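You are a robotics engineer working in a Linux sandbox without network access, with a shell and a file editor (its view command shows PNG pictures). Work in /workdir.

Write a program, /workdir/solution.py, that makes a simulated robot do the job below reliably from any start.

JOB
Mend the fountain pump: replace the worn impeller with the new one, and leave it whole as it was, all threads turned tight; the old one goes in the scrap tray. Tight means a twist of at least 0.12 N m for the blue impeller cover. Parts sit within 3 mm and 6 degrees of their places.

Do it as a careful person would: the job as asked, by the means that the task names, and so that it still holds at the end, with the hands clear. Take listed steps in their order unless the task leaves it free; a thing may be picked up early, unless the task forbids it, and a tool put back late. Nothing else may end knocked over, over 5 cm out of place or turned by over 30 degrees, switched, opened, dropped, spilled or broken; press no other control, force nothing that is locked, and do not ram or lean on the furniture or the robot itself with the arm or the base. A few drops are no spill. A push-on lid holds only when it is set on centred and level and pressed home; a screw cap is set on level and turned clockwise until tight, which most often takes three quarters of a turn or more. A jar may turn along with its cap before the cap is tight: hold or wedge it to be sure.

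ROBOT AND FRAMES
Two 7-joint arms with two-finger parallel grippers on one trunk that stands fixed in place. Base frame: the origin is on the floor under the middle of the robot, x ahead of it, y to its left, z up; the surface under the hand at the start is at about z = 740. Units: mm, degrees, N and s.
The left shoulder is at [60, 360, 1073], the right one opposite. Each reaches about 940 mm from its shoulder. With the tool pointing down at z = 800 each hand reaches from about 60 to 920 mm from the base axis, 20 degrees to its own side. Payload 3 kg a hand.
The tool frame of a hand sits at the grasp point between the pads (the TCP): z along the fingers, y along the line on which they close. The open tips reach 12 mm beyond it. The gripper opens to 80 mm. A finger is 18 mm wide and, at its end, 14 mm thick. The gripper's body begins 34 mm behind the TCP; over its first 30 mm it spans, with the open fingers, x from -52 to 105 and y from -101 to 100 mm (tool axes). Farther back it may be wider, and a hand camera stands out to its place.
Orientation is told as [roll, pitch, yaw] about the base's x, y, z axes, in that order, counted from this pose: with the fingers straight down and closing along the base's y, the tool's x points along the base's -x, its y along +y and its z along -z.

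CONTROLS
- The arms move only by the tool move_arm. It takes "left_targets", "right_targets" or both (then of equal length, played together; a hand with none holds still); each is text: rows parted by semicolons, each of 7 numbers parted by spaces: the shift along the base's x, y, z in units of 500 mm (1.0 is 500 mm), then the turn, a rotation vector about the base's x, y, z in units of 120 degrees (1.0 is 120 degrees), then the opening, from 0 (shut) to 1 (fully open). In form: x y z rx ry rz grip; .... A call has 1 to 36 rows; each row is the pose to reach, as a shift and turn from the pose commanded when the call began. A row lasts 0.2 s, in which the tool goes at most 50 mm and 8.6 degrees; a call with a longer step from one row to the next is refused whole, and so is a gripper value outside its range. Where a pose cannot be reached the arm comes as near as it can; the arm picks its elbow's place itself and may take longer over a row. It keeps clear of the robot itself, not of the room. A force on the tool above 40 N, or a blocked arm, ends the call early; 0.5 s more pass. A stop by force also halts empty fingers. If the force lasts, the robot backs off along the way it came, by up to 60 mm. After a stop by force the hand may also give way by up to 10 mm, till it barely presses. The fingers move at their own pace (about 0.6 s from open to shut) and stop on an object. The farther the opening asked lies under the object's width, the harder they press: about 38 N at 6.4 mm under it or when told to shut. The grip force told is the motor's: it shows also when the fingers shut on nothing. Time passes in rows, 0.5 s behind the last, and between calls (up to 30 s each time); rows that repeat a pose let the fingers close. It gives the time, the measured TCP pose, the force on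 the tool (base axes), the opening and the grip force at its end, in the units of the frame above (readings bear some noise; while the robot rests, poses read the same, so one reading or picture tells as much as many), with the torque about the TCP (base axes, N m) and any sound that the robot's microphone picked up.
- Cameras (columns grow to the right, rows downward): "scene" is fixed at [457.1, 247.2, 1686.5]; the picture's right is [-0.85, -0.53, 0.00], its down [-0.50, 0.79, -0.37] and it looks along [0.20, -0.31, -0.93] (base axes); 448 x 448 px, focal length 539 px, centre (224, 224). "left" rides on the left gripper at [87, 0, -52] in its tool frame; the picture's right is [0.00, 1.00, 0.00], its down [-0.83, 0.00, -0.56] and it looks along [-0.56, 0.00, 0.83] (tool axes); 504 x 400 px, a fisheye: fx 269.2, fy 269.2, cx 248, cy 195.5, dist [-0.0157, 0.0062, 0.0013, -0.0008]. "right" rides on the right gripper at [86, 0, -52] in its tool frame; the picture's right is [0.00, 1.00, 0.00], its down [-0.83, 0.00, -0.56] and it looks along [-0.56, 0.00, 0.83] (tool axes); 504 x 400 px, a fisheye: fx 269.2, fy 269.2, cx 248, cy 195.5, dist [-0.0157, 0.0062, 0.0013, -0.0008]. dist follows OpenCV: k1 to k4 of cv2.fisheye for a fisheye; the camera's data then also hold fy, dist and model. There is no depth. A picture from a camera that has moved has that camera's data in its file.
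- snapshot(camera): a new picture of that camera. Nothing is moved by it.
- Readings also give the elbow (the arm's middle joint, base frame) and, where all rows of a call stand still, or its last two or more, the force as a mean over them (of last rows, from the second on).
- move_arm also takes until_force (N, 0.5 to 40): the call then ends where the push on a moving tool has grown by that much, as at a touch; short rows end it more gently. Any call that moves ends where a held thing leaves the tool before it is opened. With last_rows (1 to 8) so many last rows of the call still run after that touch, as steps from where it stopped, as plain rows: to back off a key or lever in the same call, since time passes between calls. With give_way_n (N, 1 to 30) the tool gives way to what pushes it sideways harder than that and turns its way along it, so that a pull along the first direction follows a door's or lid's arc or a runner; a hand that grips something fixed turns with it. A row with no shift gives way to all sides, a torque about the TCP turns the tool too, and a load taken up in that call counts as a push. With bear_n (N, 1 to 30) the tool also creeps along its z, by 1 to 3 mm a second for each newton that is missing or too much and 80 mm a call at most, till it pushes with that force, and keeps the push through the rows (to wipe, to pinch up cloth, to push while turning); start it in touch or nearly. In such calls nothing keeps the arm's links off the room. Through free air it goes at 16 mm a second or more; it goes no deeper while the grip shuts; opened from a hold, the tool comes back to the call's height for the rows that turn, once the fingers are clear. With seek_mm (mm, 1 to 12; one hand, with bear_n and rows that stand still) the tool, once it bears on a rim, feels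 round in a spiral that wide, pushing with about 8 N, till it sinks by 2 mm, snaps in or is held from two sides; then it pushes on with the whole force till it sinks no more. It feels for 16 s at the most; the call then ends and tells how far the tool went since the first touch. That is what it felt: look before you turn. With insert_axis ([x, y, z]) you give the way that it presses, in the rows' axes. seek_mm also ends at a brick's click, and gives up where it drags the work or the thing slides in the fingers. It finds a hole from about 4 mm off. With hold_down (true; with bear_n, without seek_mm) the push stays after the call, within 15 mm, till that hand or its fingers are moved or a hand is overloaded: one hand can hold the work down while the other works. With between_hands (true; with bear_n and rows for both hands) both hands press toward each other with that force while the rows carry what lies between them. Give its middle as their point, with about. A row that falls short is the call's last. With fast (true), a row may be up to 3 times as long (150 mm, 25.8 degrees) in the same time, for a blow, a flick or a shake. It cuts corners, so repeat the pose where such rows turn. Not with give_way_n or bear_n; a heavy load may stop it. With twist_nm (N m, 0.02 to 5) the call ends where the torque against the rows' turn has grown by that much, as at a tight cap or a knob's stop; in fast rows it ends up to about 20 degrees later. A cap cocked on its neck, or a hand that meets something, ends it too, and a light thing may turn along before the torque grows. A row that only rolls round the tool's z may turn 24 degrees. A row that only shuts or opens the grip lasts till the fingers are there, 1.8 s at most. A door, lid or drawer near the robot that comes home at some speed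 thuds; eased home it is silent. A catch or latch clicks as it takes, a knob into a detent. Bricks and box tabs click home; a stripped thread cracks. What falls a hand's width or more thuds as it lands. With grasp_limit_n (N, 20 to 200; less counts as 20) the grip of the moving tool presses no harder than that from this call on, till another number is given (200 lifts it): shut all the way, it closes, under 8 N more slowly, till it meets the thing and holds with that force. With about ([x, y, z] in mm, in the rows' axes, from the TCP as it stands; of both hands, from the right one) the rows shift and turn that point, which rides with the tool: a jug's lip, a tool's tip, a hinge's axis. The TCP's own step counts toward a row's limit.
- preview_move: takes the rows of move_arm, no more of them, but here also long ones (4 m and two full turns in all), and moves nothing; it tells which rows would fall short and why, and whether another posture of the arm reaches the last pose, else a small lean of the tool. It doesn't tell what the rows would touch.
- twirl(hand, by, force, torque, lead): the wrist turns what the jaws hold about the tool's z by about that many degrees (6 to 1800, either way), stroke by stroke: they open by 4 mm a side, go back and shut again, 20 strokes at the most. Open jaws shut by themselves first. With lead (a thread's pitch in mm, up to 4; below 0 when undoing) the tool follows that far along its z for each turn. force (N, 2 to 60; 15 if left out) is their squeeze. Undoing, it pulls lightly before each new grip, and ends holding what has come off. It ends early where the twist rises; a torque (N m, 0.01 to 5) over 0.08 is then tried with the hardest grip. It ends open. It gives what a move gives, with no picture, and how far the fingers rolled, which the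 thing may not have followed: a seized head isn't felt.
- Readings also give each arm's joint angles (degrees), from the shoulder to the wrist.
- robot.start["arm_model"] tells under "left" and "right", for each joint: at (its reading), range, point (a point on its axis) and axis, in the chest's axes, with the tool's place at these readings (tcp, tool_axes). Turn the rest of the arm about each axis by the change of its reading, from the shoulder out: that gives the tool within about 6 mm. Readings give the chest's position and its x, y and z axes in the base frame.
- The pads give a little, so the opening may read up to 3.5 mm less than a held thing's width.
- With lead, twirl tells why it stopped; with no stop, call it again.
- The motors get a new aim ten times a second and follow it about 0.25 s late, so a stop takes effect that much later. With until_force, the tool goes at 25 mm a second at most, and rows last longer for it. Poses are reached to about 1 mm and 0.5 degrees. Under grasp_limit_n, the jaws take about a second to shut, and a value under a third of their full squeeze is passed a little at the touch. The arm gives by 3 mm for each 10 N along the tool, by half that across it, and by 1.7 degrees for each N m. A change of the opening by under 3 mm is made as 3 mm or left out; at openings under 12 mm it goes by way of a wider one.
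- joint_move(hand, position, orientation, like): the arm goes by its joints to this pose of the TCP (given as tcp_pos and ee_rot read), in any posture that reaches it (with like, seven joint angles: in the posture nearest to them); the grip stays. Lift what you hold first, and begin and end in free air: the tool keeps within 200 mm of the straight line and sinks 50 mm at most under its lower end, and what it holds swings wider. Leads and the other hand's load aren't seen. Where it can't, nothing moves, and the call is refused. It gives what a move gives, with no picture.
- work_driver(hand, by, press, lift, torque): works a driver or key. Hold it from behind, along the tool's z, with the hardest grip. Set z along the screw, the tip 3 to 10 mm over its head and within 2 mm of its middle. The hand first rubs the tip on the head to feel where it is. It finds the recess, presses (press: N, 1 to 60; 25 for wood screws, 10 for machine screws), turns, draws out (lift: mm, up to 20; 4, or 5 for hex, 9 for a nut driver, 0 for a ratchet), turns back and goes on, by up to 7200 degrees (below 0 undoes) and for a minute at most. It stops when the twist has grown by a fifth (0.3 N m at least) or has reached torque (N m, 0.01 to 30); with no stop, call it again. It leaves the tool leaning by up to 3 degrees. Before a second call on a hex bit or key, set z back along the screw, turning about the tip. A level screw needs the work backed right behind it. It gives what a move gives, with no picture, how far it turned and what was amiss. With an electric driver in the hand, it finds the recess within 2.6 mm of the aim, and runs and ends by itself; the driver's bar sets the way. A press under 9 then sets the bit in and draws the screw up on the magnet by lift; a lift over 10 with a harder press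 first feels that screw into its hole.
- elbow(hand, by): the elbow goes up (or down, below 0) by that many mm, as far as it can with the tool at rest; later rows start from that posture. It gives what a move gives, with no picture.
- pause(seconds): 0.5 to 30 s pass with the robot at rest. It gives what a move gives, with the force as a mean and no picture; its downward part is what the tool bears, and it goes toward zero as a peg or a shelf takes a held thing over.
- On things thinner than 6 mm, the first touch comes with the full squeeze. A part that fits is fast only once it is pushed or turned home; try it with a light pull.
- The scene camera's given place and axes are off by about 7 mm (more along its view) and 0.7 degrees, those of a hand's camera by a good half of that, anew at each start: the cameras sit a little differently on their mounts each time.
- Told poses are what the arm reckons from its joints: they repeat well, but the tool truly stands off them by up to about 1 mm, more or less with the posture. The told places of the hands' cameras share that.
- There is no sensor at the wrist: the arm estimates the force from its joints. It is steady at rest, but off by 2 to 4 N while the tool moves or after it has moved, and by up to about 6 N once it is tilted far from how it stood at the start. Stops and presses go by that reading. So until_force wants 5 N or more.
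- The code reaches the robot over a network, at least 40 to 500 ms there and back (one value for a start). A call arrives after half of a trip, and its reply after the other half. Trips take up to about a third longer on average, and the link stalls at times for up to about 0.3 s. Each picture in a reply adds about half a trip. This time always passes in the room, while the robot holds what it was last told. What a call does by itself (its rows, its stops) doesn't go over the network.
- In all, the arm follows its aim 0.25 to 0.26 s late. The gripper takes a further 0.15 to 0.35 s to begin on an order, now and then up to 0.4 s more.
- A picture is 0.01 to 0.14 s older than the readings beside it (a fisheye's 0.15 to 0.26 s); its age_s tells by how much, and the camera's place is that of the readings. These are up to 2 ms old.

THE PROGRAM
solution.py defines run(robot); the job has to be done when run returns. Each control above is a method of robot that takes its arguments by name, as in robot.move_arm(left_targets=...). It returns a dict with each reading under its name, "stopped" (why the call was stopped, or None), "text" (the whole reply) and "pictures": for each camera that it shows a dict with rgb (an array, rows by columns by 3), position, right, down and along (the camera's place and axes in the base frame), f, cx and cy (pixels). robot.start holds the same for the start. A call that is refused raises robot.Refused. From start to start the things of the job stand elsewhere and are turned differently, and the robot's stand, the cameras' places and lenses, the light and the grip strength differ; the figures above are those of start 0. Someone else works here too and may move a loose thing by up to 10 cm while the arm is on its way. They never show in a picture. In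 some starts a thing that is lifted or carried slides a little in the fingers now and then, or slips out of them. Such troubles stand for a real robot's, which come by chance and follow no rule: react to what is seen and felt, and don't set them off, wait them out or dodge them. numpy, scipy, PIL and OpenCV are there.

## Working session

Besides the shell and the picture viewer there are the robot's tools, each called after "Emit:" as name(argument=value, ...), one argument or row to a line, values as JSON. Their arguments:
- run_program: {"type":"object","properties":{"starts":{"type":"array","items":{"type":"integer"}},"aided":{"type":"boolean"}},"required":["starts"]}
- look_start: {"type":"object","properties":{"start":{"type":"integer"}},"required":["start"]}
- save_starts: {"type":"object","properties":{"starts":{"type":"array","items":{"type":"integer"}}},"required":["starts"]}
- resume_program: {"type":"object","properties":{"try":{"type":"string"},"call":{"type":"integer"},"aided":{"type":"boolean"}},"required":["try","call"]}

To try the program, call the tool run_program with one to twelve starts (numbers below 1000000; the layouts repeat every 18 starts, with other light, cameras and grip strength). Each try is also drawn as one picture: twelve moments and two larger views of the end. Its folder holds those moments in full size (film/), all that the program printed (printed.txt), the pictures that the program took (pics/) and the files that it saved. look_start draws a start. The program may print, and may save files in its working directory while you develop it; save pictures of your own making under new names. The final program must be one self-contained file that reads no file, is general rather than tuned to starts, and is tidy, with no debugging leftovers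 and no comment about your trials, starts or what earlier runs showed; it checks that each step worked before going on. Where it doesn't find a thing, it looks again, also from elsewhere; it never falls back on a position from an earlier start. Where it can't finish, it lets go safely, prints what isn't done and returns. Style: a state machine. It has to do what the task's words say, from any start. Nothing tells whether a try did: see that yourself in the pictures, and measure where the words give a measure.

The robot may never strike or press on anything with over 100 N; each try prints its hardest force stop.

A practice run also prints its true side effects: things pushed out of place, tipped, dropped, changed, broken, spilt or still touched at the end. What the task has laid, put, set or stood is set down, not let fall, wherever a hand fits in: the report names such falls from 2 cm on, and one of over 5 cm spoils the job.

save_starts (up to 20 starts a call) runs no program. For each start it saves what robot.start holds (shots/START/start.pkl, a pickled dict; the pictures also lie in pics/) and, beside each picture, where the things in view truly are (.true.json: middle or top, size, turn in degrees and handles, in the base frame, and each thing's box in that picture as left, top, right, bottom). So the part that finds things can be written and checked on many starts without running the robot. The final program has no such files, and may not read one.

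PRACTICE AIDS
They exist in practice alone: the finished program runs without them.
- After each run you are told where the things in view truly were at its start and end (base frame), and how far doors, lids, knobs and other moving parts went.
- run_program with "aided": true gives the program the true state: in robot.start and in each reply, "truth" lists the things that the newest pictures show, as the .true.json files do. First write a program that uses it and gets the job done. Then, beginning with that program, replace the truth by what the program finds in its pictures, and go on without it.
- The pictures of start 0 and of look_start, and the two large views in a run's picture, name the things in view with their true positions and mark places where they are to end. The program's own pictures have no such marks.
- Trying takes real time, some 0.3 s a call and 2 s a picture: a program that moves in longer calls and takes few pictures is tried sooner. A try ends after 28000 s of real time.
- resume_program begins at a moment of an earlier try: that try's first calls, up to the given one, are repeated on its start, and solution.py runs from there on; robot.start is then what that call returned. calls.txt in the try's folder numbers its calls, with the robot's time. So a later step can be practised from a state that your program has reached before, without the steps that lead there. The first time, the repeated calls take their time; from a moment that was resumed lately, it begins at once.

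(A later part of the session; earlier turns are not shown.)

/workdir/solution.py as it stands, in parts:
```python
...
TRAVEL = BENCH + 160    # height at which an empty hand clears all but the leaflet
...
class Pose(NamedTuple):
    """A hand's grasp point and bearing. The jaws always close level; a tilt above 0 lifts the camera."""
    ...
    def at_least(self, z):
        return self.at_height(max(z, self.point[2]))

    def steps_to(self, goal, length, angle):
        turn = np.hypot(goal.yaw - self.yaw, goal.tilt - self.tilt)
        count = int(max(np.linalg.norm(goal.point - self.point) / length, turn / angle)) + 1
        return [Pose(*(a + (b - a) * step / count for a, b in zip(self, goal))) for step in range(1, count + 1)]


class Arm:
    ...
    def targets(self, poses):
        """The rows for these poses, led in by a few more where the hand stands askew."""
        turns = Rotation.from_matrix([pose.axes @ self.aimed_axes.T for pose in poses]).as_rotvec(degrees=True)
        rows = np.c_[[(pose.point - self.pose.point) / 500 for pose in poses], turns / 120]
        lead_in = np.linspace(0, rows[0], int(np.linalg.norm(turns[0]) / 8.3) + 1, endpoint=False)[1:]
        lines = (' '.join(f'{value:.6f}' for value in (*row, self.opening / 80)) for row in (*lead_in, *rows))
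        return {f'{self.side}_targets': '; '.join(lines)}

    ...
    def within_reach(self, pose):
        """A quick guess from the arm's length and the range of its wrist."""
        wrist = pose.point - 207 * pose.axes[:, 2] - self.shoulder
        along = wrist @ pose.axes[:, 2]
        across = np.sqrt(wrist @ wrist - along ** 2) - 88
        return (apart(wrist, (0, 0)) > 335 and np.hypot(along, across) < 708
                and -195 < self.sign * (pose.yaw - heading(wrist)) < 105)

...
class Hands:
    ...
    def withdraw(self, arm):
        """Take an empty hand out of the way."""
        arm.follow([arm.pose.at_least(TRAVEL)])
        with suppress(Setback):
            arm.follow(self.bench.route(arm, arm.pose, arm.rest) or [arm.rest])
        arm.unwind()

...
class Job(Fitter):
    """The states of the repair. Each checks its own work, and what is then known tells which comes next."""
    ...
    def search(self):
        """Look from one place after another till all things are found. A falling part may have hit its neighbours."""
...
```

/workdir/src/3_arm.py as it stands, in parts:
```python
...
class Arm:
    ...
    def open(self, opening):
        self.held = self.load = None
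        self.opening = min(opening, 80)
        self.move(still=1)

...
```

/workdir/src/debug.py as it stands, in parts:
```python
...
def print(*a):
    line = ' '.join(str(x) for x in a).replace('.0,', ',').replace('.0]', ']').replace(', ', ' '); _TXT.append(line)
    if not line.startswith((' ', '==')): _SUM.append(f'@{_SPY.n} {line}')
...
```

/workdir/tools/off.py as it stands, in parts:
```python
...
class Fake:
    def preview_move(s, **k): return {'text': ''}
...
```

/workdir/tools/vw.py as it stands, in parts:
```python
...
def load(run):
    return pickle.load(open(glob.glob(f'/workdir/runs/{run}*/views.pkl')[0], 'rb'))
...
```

View /workdir/view/v.png

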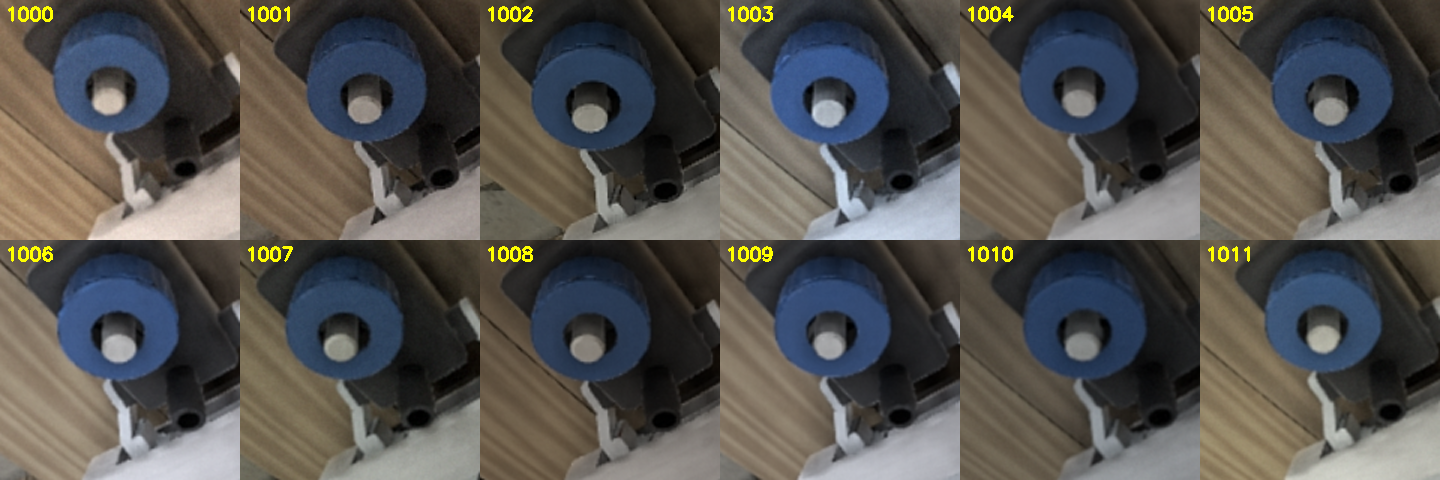

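Emit:
run_program(
  starts=[1012,1013,1014,1015,1016,1017,2002,2003,2004,2005,2006,2007],
)

```text
start 1012: the program ran to its end; ended at 651 s after 382 calls; force stops 0; side effects: none; picture: runs/032_start1012/film.png
truly, at the start (base frame, mm): fountain pump middle [731.0, 115.0, 784.0], turned -114.0 degrees; new impeller middle [870.0, 254.0, 773.0], turned -125.0 degrees; blue impeller cover middle [740.0, 136.0, 810.0], turned -114.0 degrees; grey strainer cage middle [740.0, 136.0, 819.0], turned -114.0 degrees; scrap tray top [710.0, -135.0, 744.0], turned -90.0 degrees; scrap tray middle [710.0, -135.0, 757.0], turned -90.0 degrees; leaflet middle [930.0, -15.0, 873.0], turned -85.0 degrees
truly, at the end (base frame, mm): fountain pump middle [730.0, 116.0, 784.0], turned -118.0 degrees; blue impeller cover middle [741.0, 136.0, 810.0], turned -179.0 degrees; grey strainer cage middle [741.0, 136.0, 819.0], turned -115.0 degrees; worn impeller middle [709.0, -136.0, 777.0], turned -179.0 degrees; scrap tray top [710.0, -135.0, 744.0], turned -90.0 degrees
The pump is mended.

start 1013: the program ran to its end; ended at 643 s after 384 calls; force stops 0; side effects: none; picture: runs/032_start1013/film.png
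truly, at the start (base frame, mm): fountain pump middle [762.0, -38.0, 784.0], turned -56.0 degrees; new impeller middle [667.0, 20.0, 773.0], turned -24.0 degrees; blue impeller cover middle [749.0, -19.0, 810.0], turned -56.0 degrees; grey strainer cage middle [749.0, -19.0, 819.0], turned -56.0 degrees; scrap tray top [760.0, -235.0, 744.0], turned -90.0 degrees; scrap tray middle [760.0, -235.0, 757.0], turned -90.0 degrees
truly, at the end (base frame, mm): fountain pump middle [758.0, -34.0, 784.0], turned -54.0 degrees; blue impeller cover middle [745.0, -16.0, 810.0], turned -101.0 degrees; grey strainer cage middle [745.0, -16.0, 819.0], turned -51.0 degrees; worn impeller middle [761.0, -233.0, 777.0], turned 114.0 degrees; scrap tray top [760.0, -235.0, 744.0], turned -90.0 degrees; scrap tray middle [760.0, -235.0, 757.0], turned -90.0 degrees
take_out_worn: the worn impeller slipped out of the fingers
The pump is mended.

start 1014: the program ran to its end; ended at 607 s after 364 calls; force stops 0; side effects: none; picture: runs/032_start1014/film.png
truly, at the start (base frame, mm): fountain pump middle [663.0, 135.0, 784.0], turned -139.0 degrees; new impeller middle [761.0, 177.0, 773.0], turned 80.0 degrees; blue impeller cover middle [680.0, 149.0, 810.0], turned -139.0 degrees; grey strainer cage middle [680.0, 149.0, 819.0], turned -139.0 degrees; scrap tray top [710.0, -235.0, 744.0], turned -90.0 degrees; scrap tray middle [710.0, -235.0, 757.0], turned -90.0 degrees; leaflet middle [939.0, -24.0, 873.0], turned -90.0 degrees
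truly, at the end (base frame, mm): fountain pump middle [663.0, 134.0, 784.0], turned -141.0 degrees; blue impeller cover middle [681.0, 149.0, 810.0], turned -109.0 degrees; grey strainer cage middle [681.0, 149.0, 819.0], turned -139.0 degrees; worn impeller middle [712.0, -240.0, 777.0], turned 180.0 degrees; scrap tray top [710.0, -235.0, 744.0], turned -90.0 degrees; scrap tray middle [710.0, -235.0, 757.0], turned -90.0 degrees
The pump is mended.

start 1015: the program ran to its end; ended at 723 s after 435 calls; force stops 0; side effects: none; picture: runs/032_start1015/film.png
truly, at the start (base frame, mm): fountain pump middle [720.0, -85.0, 784.0], turned -32.0 degrees; new impeller middle [727.0, 58.0, 773.0], turned 85.0 degrees; blue impeller cover middle [701.0, -74.0, 810.0], turned -32.0 degrees; grey strainer cage middle [701.0, -74.0, 819.0], turned -32.0 degrees; scrap tray top [760.0, -335.0, 744.0], turned -90.0 degrees; scrap tray middle [760.0, -335.0, 757.0], turned -90.0 degrees
truly, at the end (base frame, mm): fountain pump middle [719.0, -84.0, 784.0], turned -32.0 degrees; blue impeller cover middle [700.0, -72.0, 810.0], turned -79.0 degrees; grey strainer cage middle [700.0, -72.0, 819.0], turned -29.0 degrees; worn impeller middle [760.0, -337.0, 777.0], turned 27.0 degrees; scrap tray top [760.0, -335.0, 744.0], turned -90.0 degrees; scrap tray middle [760.0, -335.0, 757.0], turned -90.0 degrees
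take_out_worn: the worn impeller slipped out of the fingers
scrap_worn: the worn impeller slipped out of the fingers
scrap_worn: the worn impeller slipped out of the fingers
The pump is mended.

start 1016: the program ran to its end; ended at 585 s after 366 calls; force stops 0; side effects: none; picture: runs/032_start1016/film.png
truly, at the start (base frame, mm): fountain pump middle [690.0, 62.0, 784.0], turned -109.0 degrees; new impeller middle [631.0, 186.0, 773.0], turned 148.0 degrees; blue impeller cover middle [698.0, 83.0, 810.0], turned -109.0 degrees; grey strainer cage middle [698.0, 83.0, 819.0], turned -109.0 degrees; scrap tray top [710.0, -135.0, 744.0], turned -90.0 degrees; scrap tray middle [710.0, -135.0, 757.0], turned -90.0 degrees
truly, at the end (base frame, mm): fountain pump middle [690.0, 63.0, 784.0], turned -111.0 degrees; blue impeller cover middle [698.0, 84.0, 810.0], turned 172.0 degrees; grey strainer cage middle [698.0, 84.0, 819.0], turned -107.0 degrees; worn impeller middle [709.0, -136.0, 777.0], turned -1.0 degrees; scrap tray top [710.0, -135.0, 744.0], turned -90.0 degrees
The pump is mended.

start 1017: the program ran to its end; ended at 879 s after 577 calls; force stops 0; side effects: none; picture: runs/032_start1017/film.png
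truly, at the start (base frame, mm): fountain pump middle [563.0, 57.0, 784.0], turned -141.0 degrees; new impeller middle [680.0, 62.0, 773.0], turned -120.0 degrees; blue impeller cover middle [580.0, 71.0, 810.0], turned -141.0 degrees; grey strainer cage middle [580.0, 71.0, 819.0], turned -141.0 degrees; scrap tray top [710.0, -185.0, 744.0], turned -90.0 degrees; scrap tray middle [710.0, -185.0, 757.0], turned -90.0 degrees
truly, at the end (base frame, mm): fountain pump middle [564.0, 56.0, 784.0], turned -142.0 degrees; blue impeller cover middle [581.0, 70.0, 810.0], turned -176.0 degrees; grey strainer cage middle [581.0, 70.0, 819.0], turned 122.0 degrees; worn impeller middle [713.0, -185.0, 777.0], turned -99.0 degrees; scrap tray top [710.0, -185.0, 744.0], turned -90.0 degrees; scrap tray middle [710.0, -185.0, 757.0], turned -90.0 degrees
bring_pump: the left hand did not get to its pose
take_off_cage: the cage slipped out of the fingers
take_out_worn: the worn impeller slipped out of the fingers
put_in_new: the new impeller slipped out of the fingers
put_in_new: the new impeller is no longer in its place
put_in_new: the new impeller is no longer in its place
put_in_new: the new impeller is no longer in its place
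put_on_cage: the cage does not rest where or how it was believed to
The pump is mended.

start 2002: the program ran to its end; ended at 708 s after 389 calls; force stops 0; side effects: none; picture: runs/032_start2002/film.png
truly, at the start (base frame, mm): fountain pump middle [731.0, 115.0, 784.0], turned -114.0 degrees; new impeller middle [870.0, 254.0, 773.0], turned -125.0 degrees; blue impeller cover middle [740.0, 136.0, 810.0], turned -114.0 degrees; grey strainer cage middle [740.0, 136.0, 819.0], turned -114.0 degrees; scrap tray top [710.0, -135.0, 744.0], turned -90.0 degrees; scrap tray middle [710.0, -135.0, 757.0], turned -90.0 degrees; leaflet middle [930.0, -16.0, 873.0], turned -85.0 degrees
truly, at the end (base frame, mm): fountain pump middle [728.0, 116.0, 784.0], turned -117.0 degrees; blue impeller cover middle [738.0, 136.0, 810.0], turned -91.0 degrees; grey strainer cage middle [738.0, 136.0, 819.0], turned -115.0 degrees; worn impeller middle [713.0, -138.0, 777.0], turned -180.0 degrees; scrap tray top [710.0, -135.0, 744.0], turned -90.0 degrees
The pump is mended.

start 2003: the program ran to its end; ended at 711 s after 367 calls; force stops 0; side effects: none; picture: runs/032_start2003/film.png
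truly, at the start (base frame, mm): fountain pump middle [762.0, -38.0, 784.0], turned -56.0 degrees; new impeller middle [667.0, 20.0, 773.0], turned -24.0 degrees; blue impeller cover middle [749.0, -19.0, 810.0], turned -56.0 degrees; grey strainer cage middle [749.0, -19.0, 819.0], turned -56.0 degrees; scrap tray top [760.0, -235.0, 744.0], turned -90.0 degrees; scrap tray middle [760.0, -235.0, 757.0], turned -90.0 degrees
truly, at the end (base frame, mm): fountain pump middle [761.0, -35.0, 784.0], turned -56.0 degrees; blue impeller cover middle [749.0, -16.0, 810.0], turned -118.0 degrees; grey strainer cage middle [749.0, -16.0, 819.0], turned -54.0 degrees; worn impeller middle [761.0, -233.0, 777.0], turned 179.0 degrees; scrap tray top [760.0, -235.0, 744.0], turned -90.0 degrees; scrap tray middle [760.0, -235.0, 757.0], turned -90.0 degrees
The pump is mended.

start 2004: the program ran to its end; ended at 507 s after 343 calls; force stops 0; side effects: none; picture: runs/032_start2004/film.png
truly, at the start (base frame, mm): fountain pump middle [663.0, 135.0, 784.0], turned -139.0 degrees; new impeller middle [761.0, 177.0, 773.0], turned 80.0 degrees; blue impeller cover middle [680.0, 149.0, 810.0], turned -139.0 degrees; grey strainer cage middle [680.0, 149.0, 819.0], turned -139.0 degrees; scrap tray top [710.0, -235.0, 744.0], turned -90.0 degrees; scrap tray middle [710.0, -235.0, 757.0], turned -90.0 degrees
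truly, at the end (base frame, mm): fountain pump middle [479.0, 16.0, 784.0], turned -92.0 degrees; new impeller middle [479.0, 39.0, 799.0], turned 47.0 degrees; blue impeller cover middle [480.0, 38.0, 810.0], turned -153.0 degrees; grey strainer cage middle [313.0, 276.0, 761.0], turned -89.0 degrees; worn impeller middle [589.0, 141.0, 773.0], turned -180.0 degrees; scrap tray top [710.0, -235.0, 744.0], turned -90.0 degrees; scrap tray middle [710.0, -235.0, 757.0], turned -90.0 degrees
put_on_cage: the cage does not rest where or how it was believed to
put_on_cage: no hand can get at the cage
search: the right hand did not get to its pose
search: the right hand did not get to its pose
search: the right hand did not get to its pose
Not done: snapping the cage on, scrapping the worn impeller, putting the pump back, the last look

start 2005: the program ran to its end; ended at 604 s after 362 calls; force stops 0; side effects: none; picture: runs/032_start2005/film.png
truly, at the start (base frame, mm): fountain pump middle [720.0, -85.0, 784.0], turned -32.0 degrees; new impeller middle [727.0, 59.0, 773.0], turned 85.0 degrees; blue impeller cover middle [701.0, -73.0, 810.0], turned -32.0 degrees; grey strainer cage middle [701.0, -73.0, 819.0], turned -32.0 degrees; scrap tray top [760.0, -335.0, 744.0], turned -90.0 degrees; scrap tray middle [760.0, -335.0, 757.0], turned -90.0 degrees
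truly, at the end (base frame, mm): fountain pump middle [720.0, -83.0, 784.0], turned -32.0 degrees; blue impeller cover middle [700.0, -71.0, 810.0], turned -94.0 degrees; grey strainer cage middle [700.0, -71.0, 819.0], turned -29.0 degrees; worn impeller middle [762.0, -335.0, 777.0], turned 176.0 degrees; scrap tray top [760.0, -335.0, 744.0], turned -90.0 degrees; scrap tray middle [760.0, -335.0, 757.0], turned -90.0 degrees
The pump is mended.

start 2006: the program ran to its end; ended at 812 s after 481 calls; force stops 0; side effects: none; picture: runs/032_start2006/film.png
truly, at the start (base frame, mm): fountain pump middle [690.0, 62.0, 784.0], turned -109.0 degrees; new impeller middle [631.0, 187.0, 773.0], turned 148.0 degrees; blue impeller cover middle [697.0, 84.0, 810.0], turned -109.0 degrees; grey strainer cage middle [697.0, 84.0, 819.0], turned -109.0 degrees; scrap tray top [710.0, -135.0, 744.0], turned -90.0 degrees; scrap tray middle [710.0, -135.0, 757.0], turned -90.0 degrees
truly, at the end (base frame, mm): fountain pump middle [691.0, 61.0, 784.0], turned -111.0 degrees; blue impeller cover middle [699.0, 82.0, 810.0], turned 172.0 degrees; grey strainer cage middle [699.0, 82.0, 819.0], turned -104.0 degrees; worn impeller middle [710.0, -134.0, 777.0], turned -109.0 degrees; scrap tray top [710.0, -135.0, 744.0], turned -90.0 degrees
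take_out_worn: the worn impeller slipped out of the fingers
put_on_cage: the cage has slid in the fingers
scrap_worn: the worn impeller has slid in the fingers
The pump is mended.

start 2007: the program ran to its end; ended at 588 s after 386 calls; force stops 0; side effects: none; picture: runs/032_start2007/film.png
truly, at the start (base frame, mm): fountain pump middle [563.0, 57.0, 784.0], turned -141.0 degrees; new impeller middle [680.0, 62.0, 773.0], turned -120.0 degrees; blue impeller cover middle [580.0, 71.0, 810.0], turned -141.0 degrees; grey strainer cage middle [580.0, 71.0, 819.0], turned -141.0 degrees; scrap tray top [710.0, -185.0, 744.0], turned -90.0 degrees; scrap tray middle [710.0, -185.0, 757.0], turned -90.0 degrees
truly, at the end (base frame, mm): fountain pump middle [562.0, 58.0, 784.0], turned -143.0 degrees; blue impeller cover middle [580.0, 72.0, 810.0], turned 154.0 degrees; grey strainer cage middle [580.0, 72.0, 819.0], turned -140.0 degrees; worn impeller middle [709.0, -184.0, 777.0], turned 148.0 degrees; scrap tray top [710.0, -185.0, 744.0], turned -90.0 degrees; scrap tray middle [710.0, -185.0, 757.0], turned -90.0 degrees
scrap_worn: the worn impeller has slid in the fingers
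The pump is mended.
```

```bash
cd /workdir; awk '$1>285' runs/032_start2004/calls.txt | awk '{print $4}' | uniq -c | tr '\n' ';' | tr -s ' '; echo; ls runs/032_start2004/pics/*.png | tail -6 | xargs -n1 basename | tr '\n' ' '; python3 - <<'EOF'
import glob, cv2, numpy as np, json
ps = sorted(glob.glob('/workdir/runs/032_start2004/pics/*.png'))[-4:]
for p in ps: c = json.load(open(p[:-4] + '.json')); print(p[-14:], c.get('position'))
ims = [cv2.imread(p) for p in ps]
cv2.imwrite('/workdir/view/v.png', np.hstack(ims))
EOF
```

```text
 1 preview_move; 2 move_arm; 24 preview_move; 6 move_arm; 1 elbow; 7 move_arm; 1 elbow; 7 move_arm; 1 elbow; 8 move_arm;
254_left.png 297_left.png 300_left.png 304_left.png 307_left.png 312_left.png s/300_left.png [533.1, 106.0, 952.3]
s/304_left.png [422.8, 104.0, 951.5]
s/307_left.png [534.7, 104.4, 951.6]
s/312_left.png [362.8, 351.6, 884.9]
```

View /workdir/view/v.png

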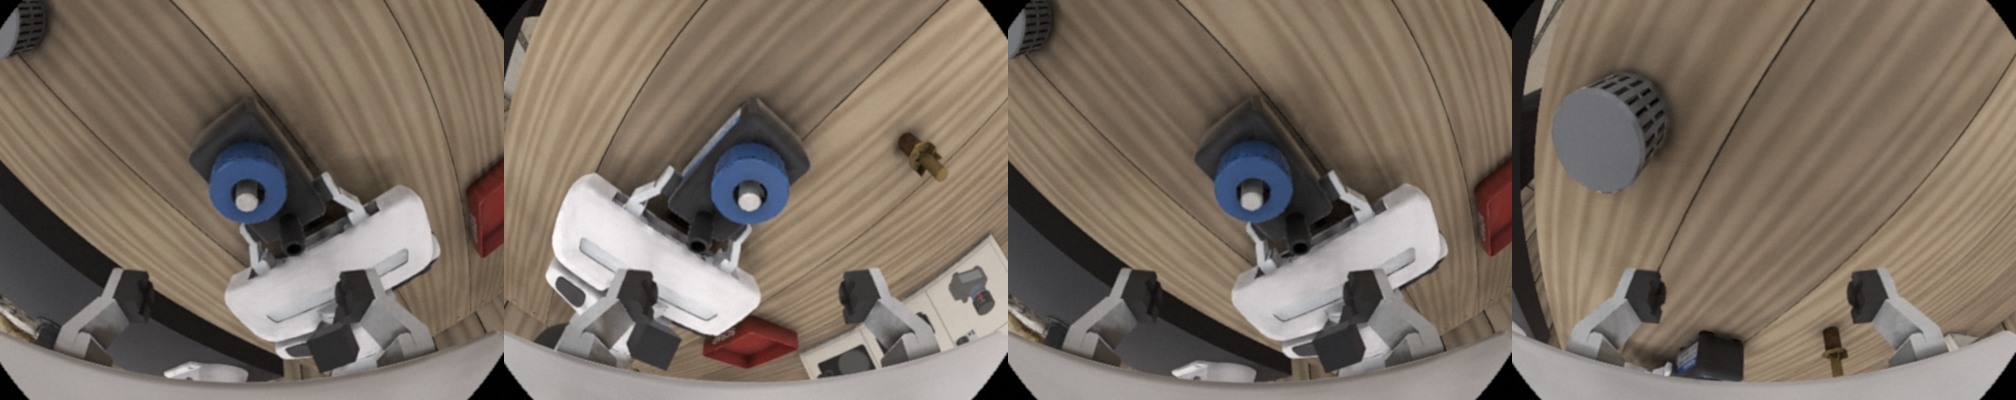

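```bash
cd /workdir && cat src/[1-9]_*.py > solution.py && cat >> solution.py <<'EOF'

def run(robot):
    import pickle
    job = Job(robot); out = []
    for arm in job.arms: job.withdraw(arm)
    arm = job.left
    for x, y in product((290, 330, 370, 410, 470), range(-360, 481, 70)):
        for yaw, tilt in ((0, 0), (-60, 0), (-120, 0), (0, 20), (-40, 20), (0, 40), (-40, 40)):
            p = Pose(np.array([x, y, 768.]), yaw, tilt)
            rows = [row for a, b in zip((arm.pose, p.at_least(TRAVEL)), (p.at_least(TRAVEL), p)) for row in a.steps_to(b, 400, 60)]
            t = robot.preview_move(**arm.targets(rows))['text']
            out.append((x, y, yaw, tilt, arm.within_reach(p), 'fall short' not in t, t[:160]))
    pickle.dump(out, open('reach.pkl', 'wb'))
EOF
```

```text
(no output)
```

Emit:
run_program(
  starts=[0],
  aided=true,
)

```text
start 0: the program ran to its end; ended at 34 s after 457 calls; force stops 0; side effects: none; picture: runs/033_start0/film.png
truly, at the start (base frame, mm): fountain pump middle [624.0, 87.0, 784.0], turned -93.0 degrees; new impeller middle [717.0, 59.0, 773.0], turned -88.0 degrees; blue impeller cover middle [625.0, 109.0, 810.0], turned -93.0 degrees; grey strainer cage middle [625.0, 109.0, 819.0], turned -93.0 degrees; scrap tray top [655.0, -156.0, 744.0], turned -77.0 degrees; scrap tray middle [655.0, -156.0, 757.0], turned -77.0 degrees; leaflet middle [938.0, -19.0, 873.0], turned -91.0 degrees
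truly, at the end (base frame, mm): fountain pump middle [624.0, 87.0, 784.0], turned -93.0 degrees; new impeller middle [717.0, 59.0, 773.0], turned -88.0 degrees; blue impeller cover middle [625.0, 109.0, 810.0], turned -93.0 degrees; grey strainer cage middle [625.0, 109.0, 819.0], turned -93.0 degrees; scrap tray top [655.0, -156.0, 744.0], turned -77.0 degrees; scrap tray middle [655.0, -156.0, 757.0], turned -77.0 degrees
```

```bash
cd /workdir && cp bak/final_031.py solution.py; python3 - <<'EOF'
import pickle, re, collections
o = pickle.load(open('runs/033_start0/reach.pkl', 'rb'))
# '#': both yes, '.': both no, 'F': guess yes but robot no, 'm': guess no but robot yes
cfg = list(dict.fromkeys((r[2], r[3]) for r in o))
print('     ' + ' '.join(f'{str(c):13s}' for c in cfg), '(y from -360 to 480)')
for x in (290, 330, 370, 410, 470):
    print(x, ' ', ' '.join(''.join({(1,1):'#',(0,0):'.',(1,0):'F',(0,1):'m'}[(int(r[4]), int(r[5]))] for r in o if r[0] == x and (r[2], r[3]) == c) for c in cfg))
print(collections.Counter(re.search(r'\(row \d+: ([^;]*)', r[6])[1] for r in o if r[4] and not r[5]))
EOF
```

```text
     (0, 0)        (-60, 0)      (-120, 0)     (0, 20)       (-40, 20)     (0, 40)       (-40, 40)     (y from -360 to 480)
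290   FF#####mm...m FF#####mm...m FF#####mm...m FF#######mmmm .FF######mmmm .F########### ..FF#######mm
330   FF######mmmmm FF######mmmmm FF######mmmmm .F########### .FF#######mmm .F########### ..FF#########
370   FF#######mmmm FF#######mmmm FF#######mmmm .F########### .FF########## ..########### ...##########
410   .F########### .F########### .F########### .F########### ..F########## ..########### ...##########
470   .F########### .F########### .F########### ..########### ..########### ...########## ....#########
Counter({'the arm would meet the other arm': 42})
```

```bash
cd /workdir && python3 - <<'EOF'
import glob, cv2, numpy as np, json, os
ps = sorted(glob.glob('/workdir/runs/032_start1017/pics/*.png'))
print(' '.join(f"{os.path.basename(p)[:5]}{np.round(json.load(open(p[:-4] + '.json'))['position']).astype(int).tolist()}".replace(' ', '') for p in ps if 215 < int(os.path.basename(p)[:3]) < 400))
EOF
```

```text
220_l[424,105,951] 223_l[535,104,952] 227_l[636,138,918] 230_l[636,138,874] 240_l[574,263,944] 249_l[419,230,999] 252_l[563,231,999] 258_l[616,195,881] 262_l[615,194,832] 268_l[433,268,999] 272_l[577,268,999] 277_l[615,198,879] 281_l[615,196,833] 288_l[433,267,999] 291_l[576,268,999] 296_l[615,195,878] 300_l[615,194,832] 308_l[433,268,1000] 311_l[576,268,1000] 317_l[615,193,879] 320_l[615,192,833] 363_l[563,304,961] 371_l[423,105,951] 375_l[535,106,952] 379_l[483,380,916] 382_l[481,381,874] 391_l[424,174,942]
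```

```bash
cd /workdir && ls && ls src bak tools runs | head -120 && cmp solution.py bak/final_031.py && wc -l src/*.py solution.py
```

```text
__pycache__
bak
pics
runs
shots
solution.py
src
start0
tools
view
bak:
final_031.py
src_024
src_026
src_028
src_029
src_031

runs:
002_start0
003_start0
004_start0
005_start0
006_start0
007_start0
008_start0
009_start0
010_start0
011_start0
012_start0
013_start0
014_start0
015_start0
016_start0
017_start0
017_start1
017_start2
017_start3
017_start4
017_start5
017_start6
017_start7
018_start1
019_start1
020_start1
021_start1
022_start0
022_start2
022_start3
022_start4
022_start5
022_start6
022_start7
022_start8
023_start1
023_start2
023_start8
024_start1
024_start10
024_start11
024_start12
024_start13
024_start14
024_start15
024_start16
024_start2
024_start3
024_start4
024_start9
025_start10
025_start11
025_start12
025_start13
025_start2
025_start4
026_start18
026_start19
026_start20
026_start21
026_start22
026_start23
026_start24
026_start25
027_start25
028_start21
028_start24
028_start25
028_start26
028_start27
028_start28
028_start29
028_start30
029_start113
029_start140
029_start31
029_start32
029_start33
029_start34
029_start35
029_start36
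029_start37
029_start38
029_start40
029_start41
030_start32
031_start1000
031_start1001
031_start1002
031_start1003
031_start1004
031_start1005
031_start1006
031_start1007
031_start1008
031_start1009
031_start1010
031_start1011
032_start1012
032_start1013
032_start1014
032_start1015
032_start1016
032_start1017
032_start2002
032_start2003
032_start2004
032_start2005
032_start2006
032_start2007
033_start0
   232 src/1_shapes.py
   216 src/2_vision.py
   186 src/3_arm.py
   218 src/4_bench.py
   304 src/5_hands.py
   469 src/6_job.py
   121 src/debug.py
  1625 solution.py
  3371 total
```

```bash
cd /workdir && cat src/3_arm.py
```

```text
# ---------------------------------------------------------------- the arms

TRAVEL = BENCH + 160    # height at which an empty hand clears all but the leaflet
EASY_POSTURE = [0, -28, 0, 158, 0, 50, 0]   # the joints of an arm at its rest, elbow up


class Setback(Exception):
    """A step did not work."""


class Pose(NamedTuple):
    """A hand's grasp point and bearing. The jaws always close level; a tilt above 0 lifts the camera."""
    point: np.ndarray
    yaw: float
    tilt: float = 0.0

    @property
    def axes(self):
        return turned(self.yaw, 180 + self.tilt)

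    def raised(self, height):
        return self._replace(point=self.point + height * UP)

    def at_height(self, z):
        return self.raised(z - self.point[2])

    def at_least(self, z):
        return self.at_height(max(z, self.point[2]))

    def steps_to(self, goal, length, angle):
        turn = np.hypot(goal.yaw - self.yaw, goal.tilt - self.tilt)
        count = int(max(np.linalg.norm(goal.point - self.point) / length, turn / angle)) + 1
        return [Pose(*(a + (b - a) * step / count for a, b in zip(self, goal))) for step in range(1, count + 1)]


class Arm:
    """One arm with its hand and camera."""

    def __init__(self, robot, side):
        self.robot, self.side = robot, side
        self.sign = 1 if side == 'left' else -1
        self.shoulder = np.array([60.0, 360.0 * self.sign, 1073.0])
        self.rest = Pose(np.array([420.0, 380.0 * self.sign, 1000.0]), 0.0)
        self.mount_error = np.zeros(3)
        self.opening = 80.0
        self.held = None        # the name of what the hand carries
        self.load = None        # its body, in the tool frame
        self.gripped_width = 0.0
        self.sounds = ''
        self.read(robot.start)
        self.pose = Pose(self.point, 0.0)
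        self.adopt_measured_pose()

    def read(self, reply):
        self.point = np.array(reply[f'{self.side}_tcp_pos'])
        turn = Rotation.from_euler('xyz', reply[f'{self.side}_ee_rot'], degrees=True)
        self.axes = turn.as_matrix() @ turned(0, 180)
        self.joints = np.array(reply[f'{self.side}_joint angles'])
        self.width = reply[f'{self.side}_grip_width']
        self.force = np.array(reply.get(f'{self.side}_mean force', reply[f'{self.side}_contact_force']))
        self.sounds += ''.join(line for line in reply['text'].splitlines() if line.startswith('heard'))
        return reply

    def heard(self, sound):
        """Whether this sound came since the last time that this was asked."""
        sounds, self.sounds = self.sounds, ''
        return sound in sounds

    def adopt_measured_pose(self):
        yaw = self.pose.yaw + wrapped(heading(self.axes[:, 1]) - 90 - self.pose.yaw)
        ahead = self.axes[:, 2] @ turned(yaw)
        self.pose = Pose(self.point, yaw, np.degrees(np.arctan2(-ahead[0], -ahead[2])))
        self.aimed_axes = self.axes

    def is_at(self, pose, tolerance):
        turn = Rotation.from_matrix(self.axes.T @ pose.axes).magnitude()
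        return np.linalg.norm(self.point - pose.point) < tolerance and np.degrees(turn) < tolerance * 0.7

    def targets(self, poses):
        """The rows for these poses, led in by a few more where the hand stands askew."""
        turns = Rotation.from_matrix([pose.axes @ self.aimed_axes.T for pose in poses]).as_rotvec(degrees=True)
        rows = np.c_[[(pose.point - self.pose.point) / 500 for pose in poses], turns / 120]
        lead_in = np.linspace(0, rows[0], int(np.linalg.norm(turns[0]) / 8.3) + 1, endpoint=False)[1:]
        lines = (' '.join(f'{value:.6f}' for value in (*row, self.opening / 80)) for row in (*lead_in, *rows))
        return {f'{self.side}_targets': '; '.join(lines)}

    def move(self, goal=None, step=45, turn=8, still=0, **options):
        """Go straight to a pose, in rows of this length and angle. Tells why the arm stopped, if it did."""
        goal = goal or self.pose
        poses = self.pose.steps_to(goal, step, turn) + [goal] * still
        while poses:
            batch = [pose for pose in poses[:30] if abs(pose.yaw - self.pose.yaw) < 150]
            poses = poses[len(batch):]
            stopped = self.read(self.robot.move_arm(**self.targets(batch), **options))['stopped']
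            self.pose, self.aimed_axes = batch[-1], batch[-1].axes
            if stopped or 'bear_n' in options or not self.is_at(self.pose, 4):
                self.adopt_measured_pose()
            if self.held and self.width < self.gripped_width - 4:
                name, self.held, self.load = self.held, None, None
                raise Setback(f'the {name} slipped out of the fingers')
            if stopped:
                return stopped
        return None

    def go(self, goal, **options):
        """Move through free air, gently where that is down among the things, and make sure that the hand arrives."""
        if goal.point[2] < min(self.pose.point[2] - 8, TRAVEL - 5):
            options = {'step': 10, 'until_force': 12}
        for attempt in range(3):
            if attempt == 2:
                self.read(self.robot.elbow(hand=self.side, by=150))
            force = self.force
            if self.move(goal, **options) or np.linalg.norm(self.force - force) > 15:
                break
            if self.is_at(goal, 4):
                return
        raise Setback(f'the {self.side} hand did not get to its pose')

    def follow(self, poses, **options):
        for pose in poses:
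            if not self.is_at(pose, 1.3) or abs(pose.yaw - self.pose.yaw) > 5:
                self.go(pose, **options)

    def unwind(self):
        """Bring the arm to its rest by its joints, if it is stuck on the way or stands there in a twisted posture."""
        if not self.is_at(self.rest, 4) or abs(self.joints - EASY_POSTURE).max() > 30:
            self.move(self.pose.at_least(self.rest.point[2]))
            self.read(self.robot.joint_move(hand=self.side, position=self.rest.point.tolist(),
                                            orientation=[0, 0, 0], like=EASY_POSTURE))
            self.pose = self.rest
            self.adopt_measured_pose()

    def feel_to(self, goal, force=6, step=2):
        """Move gently till the pose is reached (True) or the hand truly bears on something (False)."""
        for _ in range(8):
            before = self.point
            if not self.move(goal, step=step, until_force=force):
                return True
            if np.linalg.norm(self.point - before) < 0.8:
                break
        return False

    def open(self, opening):
        self.held = self.load = None
        self.opening = min(opening, 80)
        self.move(still=1)

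    def shut(self, width):
        """Close the fingers. Tells whether they found something of this width."""
        self.opening = 0
        self.move(still=2)
        self.gripped_width = self.width
        return abs(self.width - width) < 3.5

    def take_load(self, name, body):
        self.held, self.load = name, body.seen_from(self)

    def load_at(self, pose=None):
        return self.load.carried_by(pose or self)

    def hand(self):
        return hand_at(self, self.width)

    def look(self):
        """A picture, taken once the arm has been at rest for longer than a picture is old."""
        self.read(self.robot.pause(seconds=0.5))
        picture = self.robot.snapshot(camera=self.side)['pictures'][self.side]
        return View(picture, Body(finger_shape(round(self.width)), self.point, self.axes), self.mount_error)

    def within_reach(self, pose):
        """A quick guess from the arm's length and the range of its wrist."""
        wrist = pose.point - 207 * pose.axes[:, 2] - self.shoulder
        along = wrist @ pose.axes[:, 2]
        across = np.sqrt(wrist @ wrist - along ** 2) - 88
        return (apart(wrist, (0, 0)) > 335 and np.hypot(along, across) < 708
                and -195 < self.sign * (pose.yaw - heading(wrist)) < 105)

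    def can_follow(self, *poses):
        """Whether the robot itself finds this way to be in reach."""
        rows = [row for a, b in zip((self.pose, *poses), poses) for row in a.steps_to(b, 400, 60)]
        try:
            return 'fall short' not in self.robot.preview_move(**self.targets(rows))['text']
        except self.robot.Refused:
            return False
```

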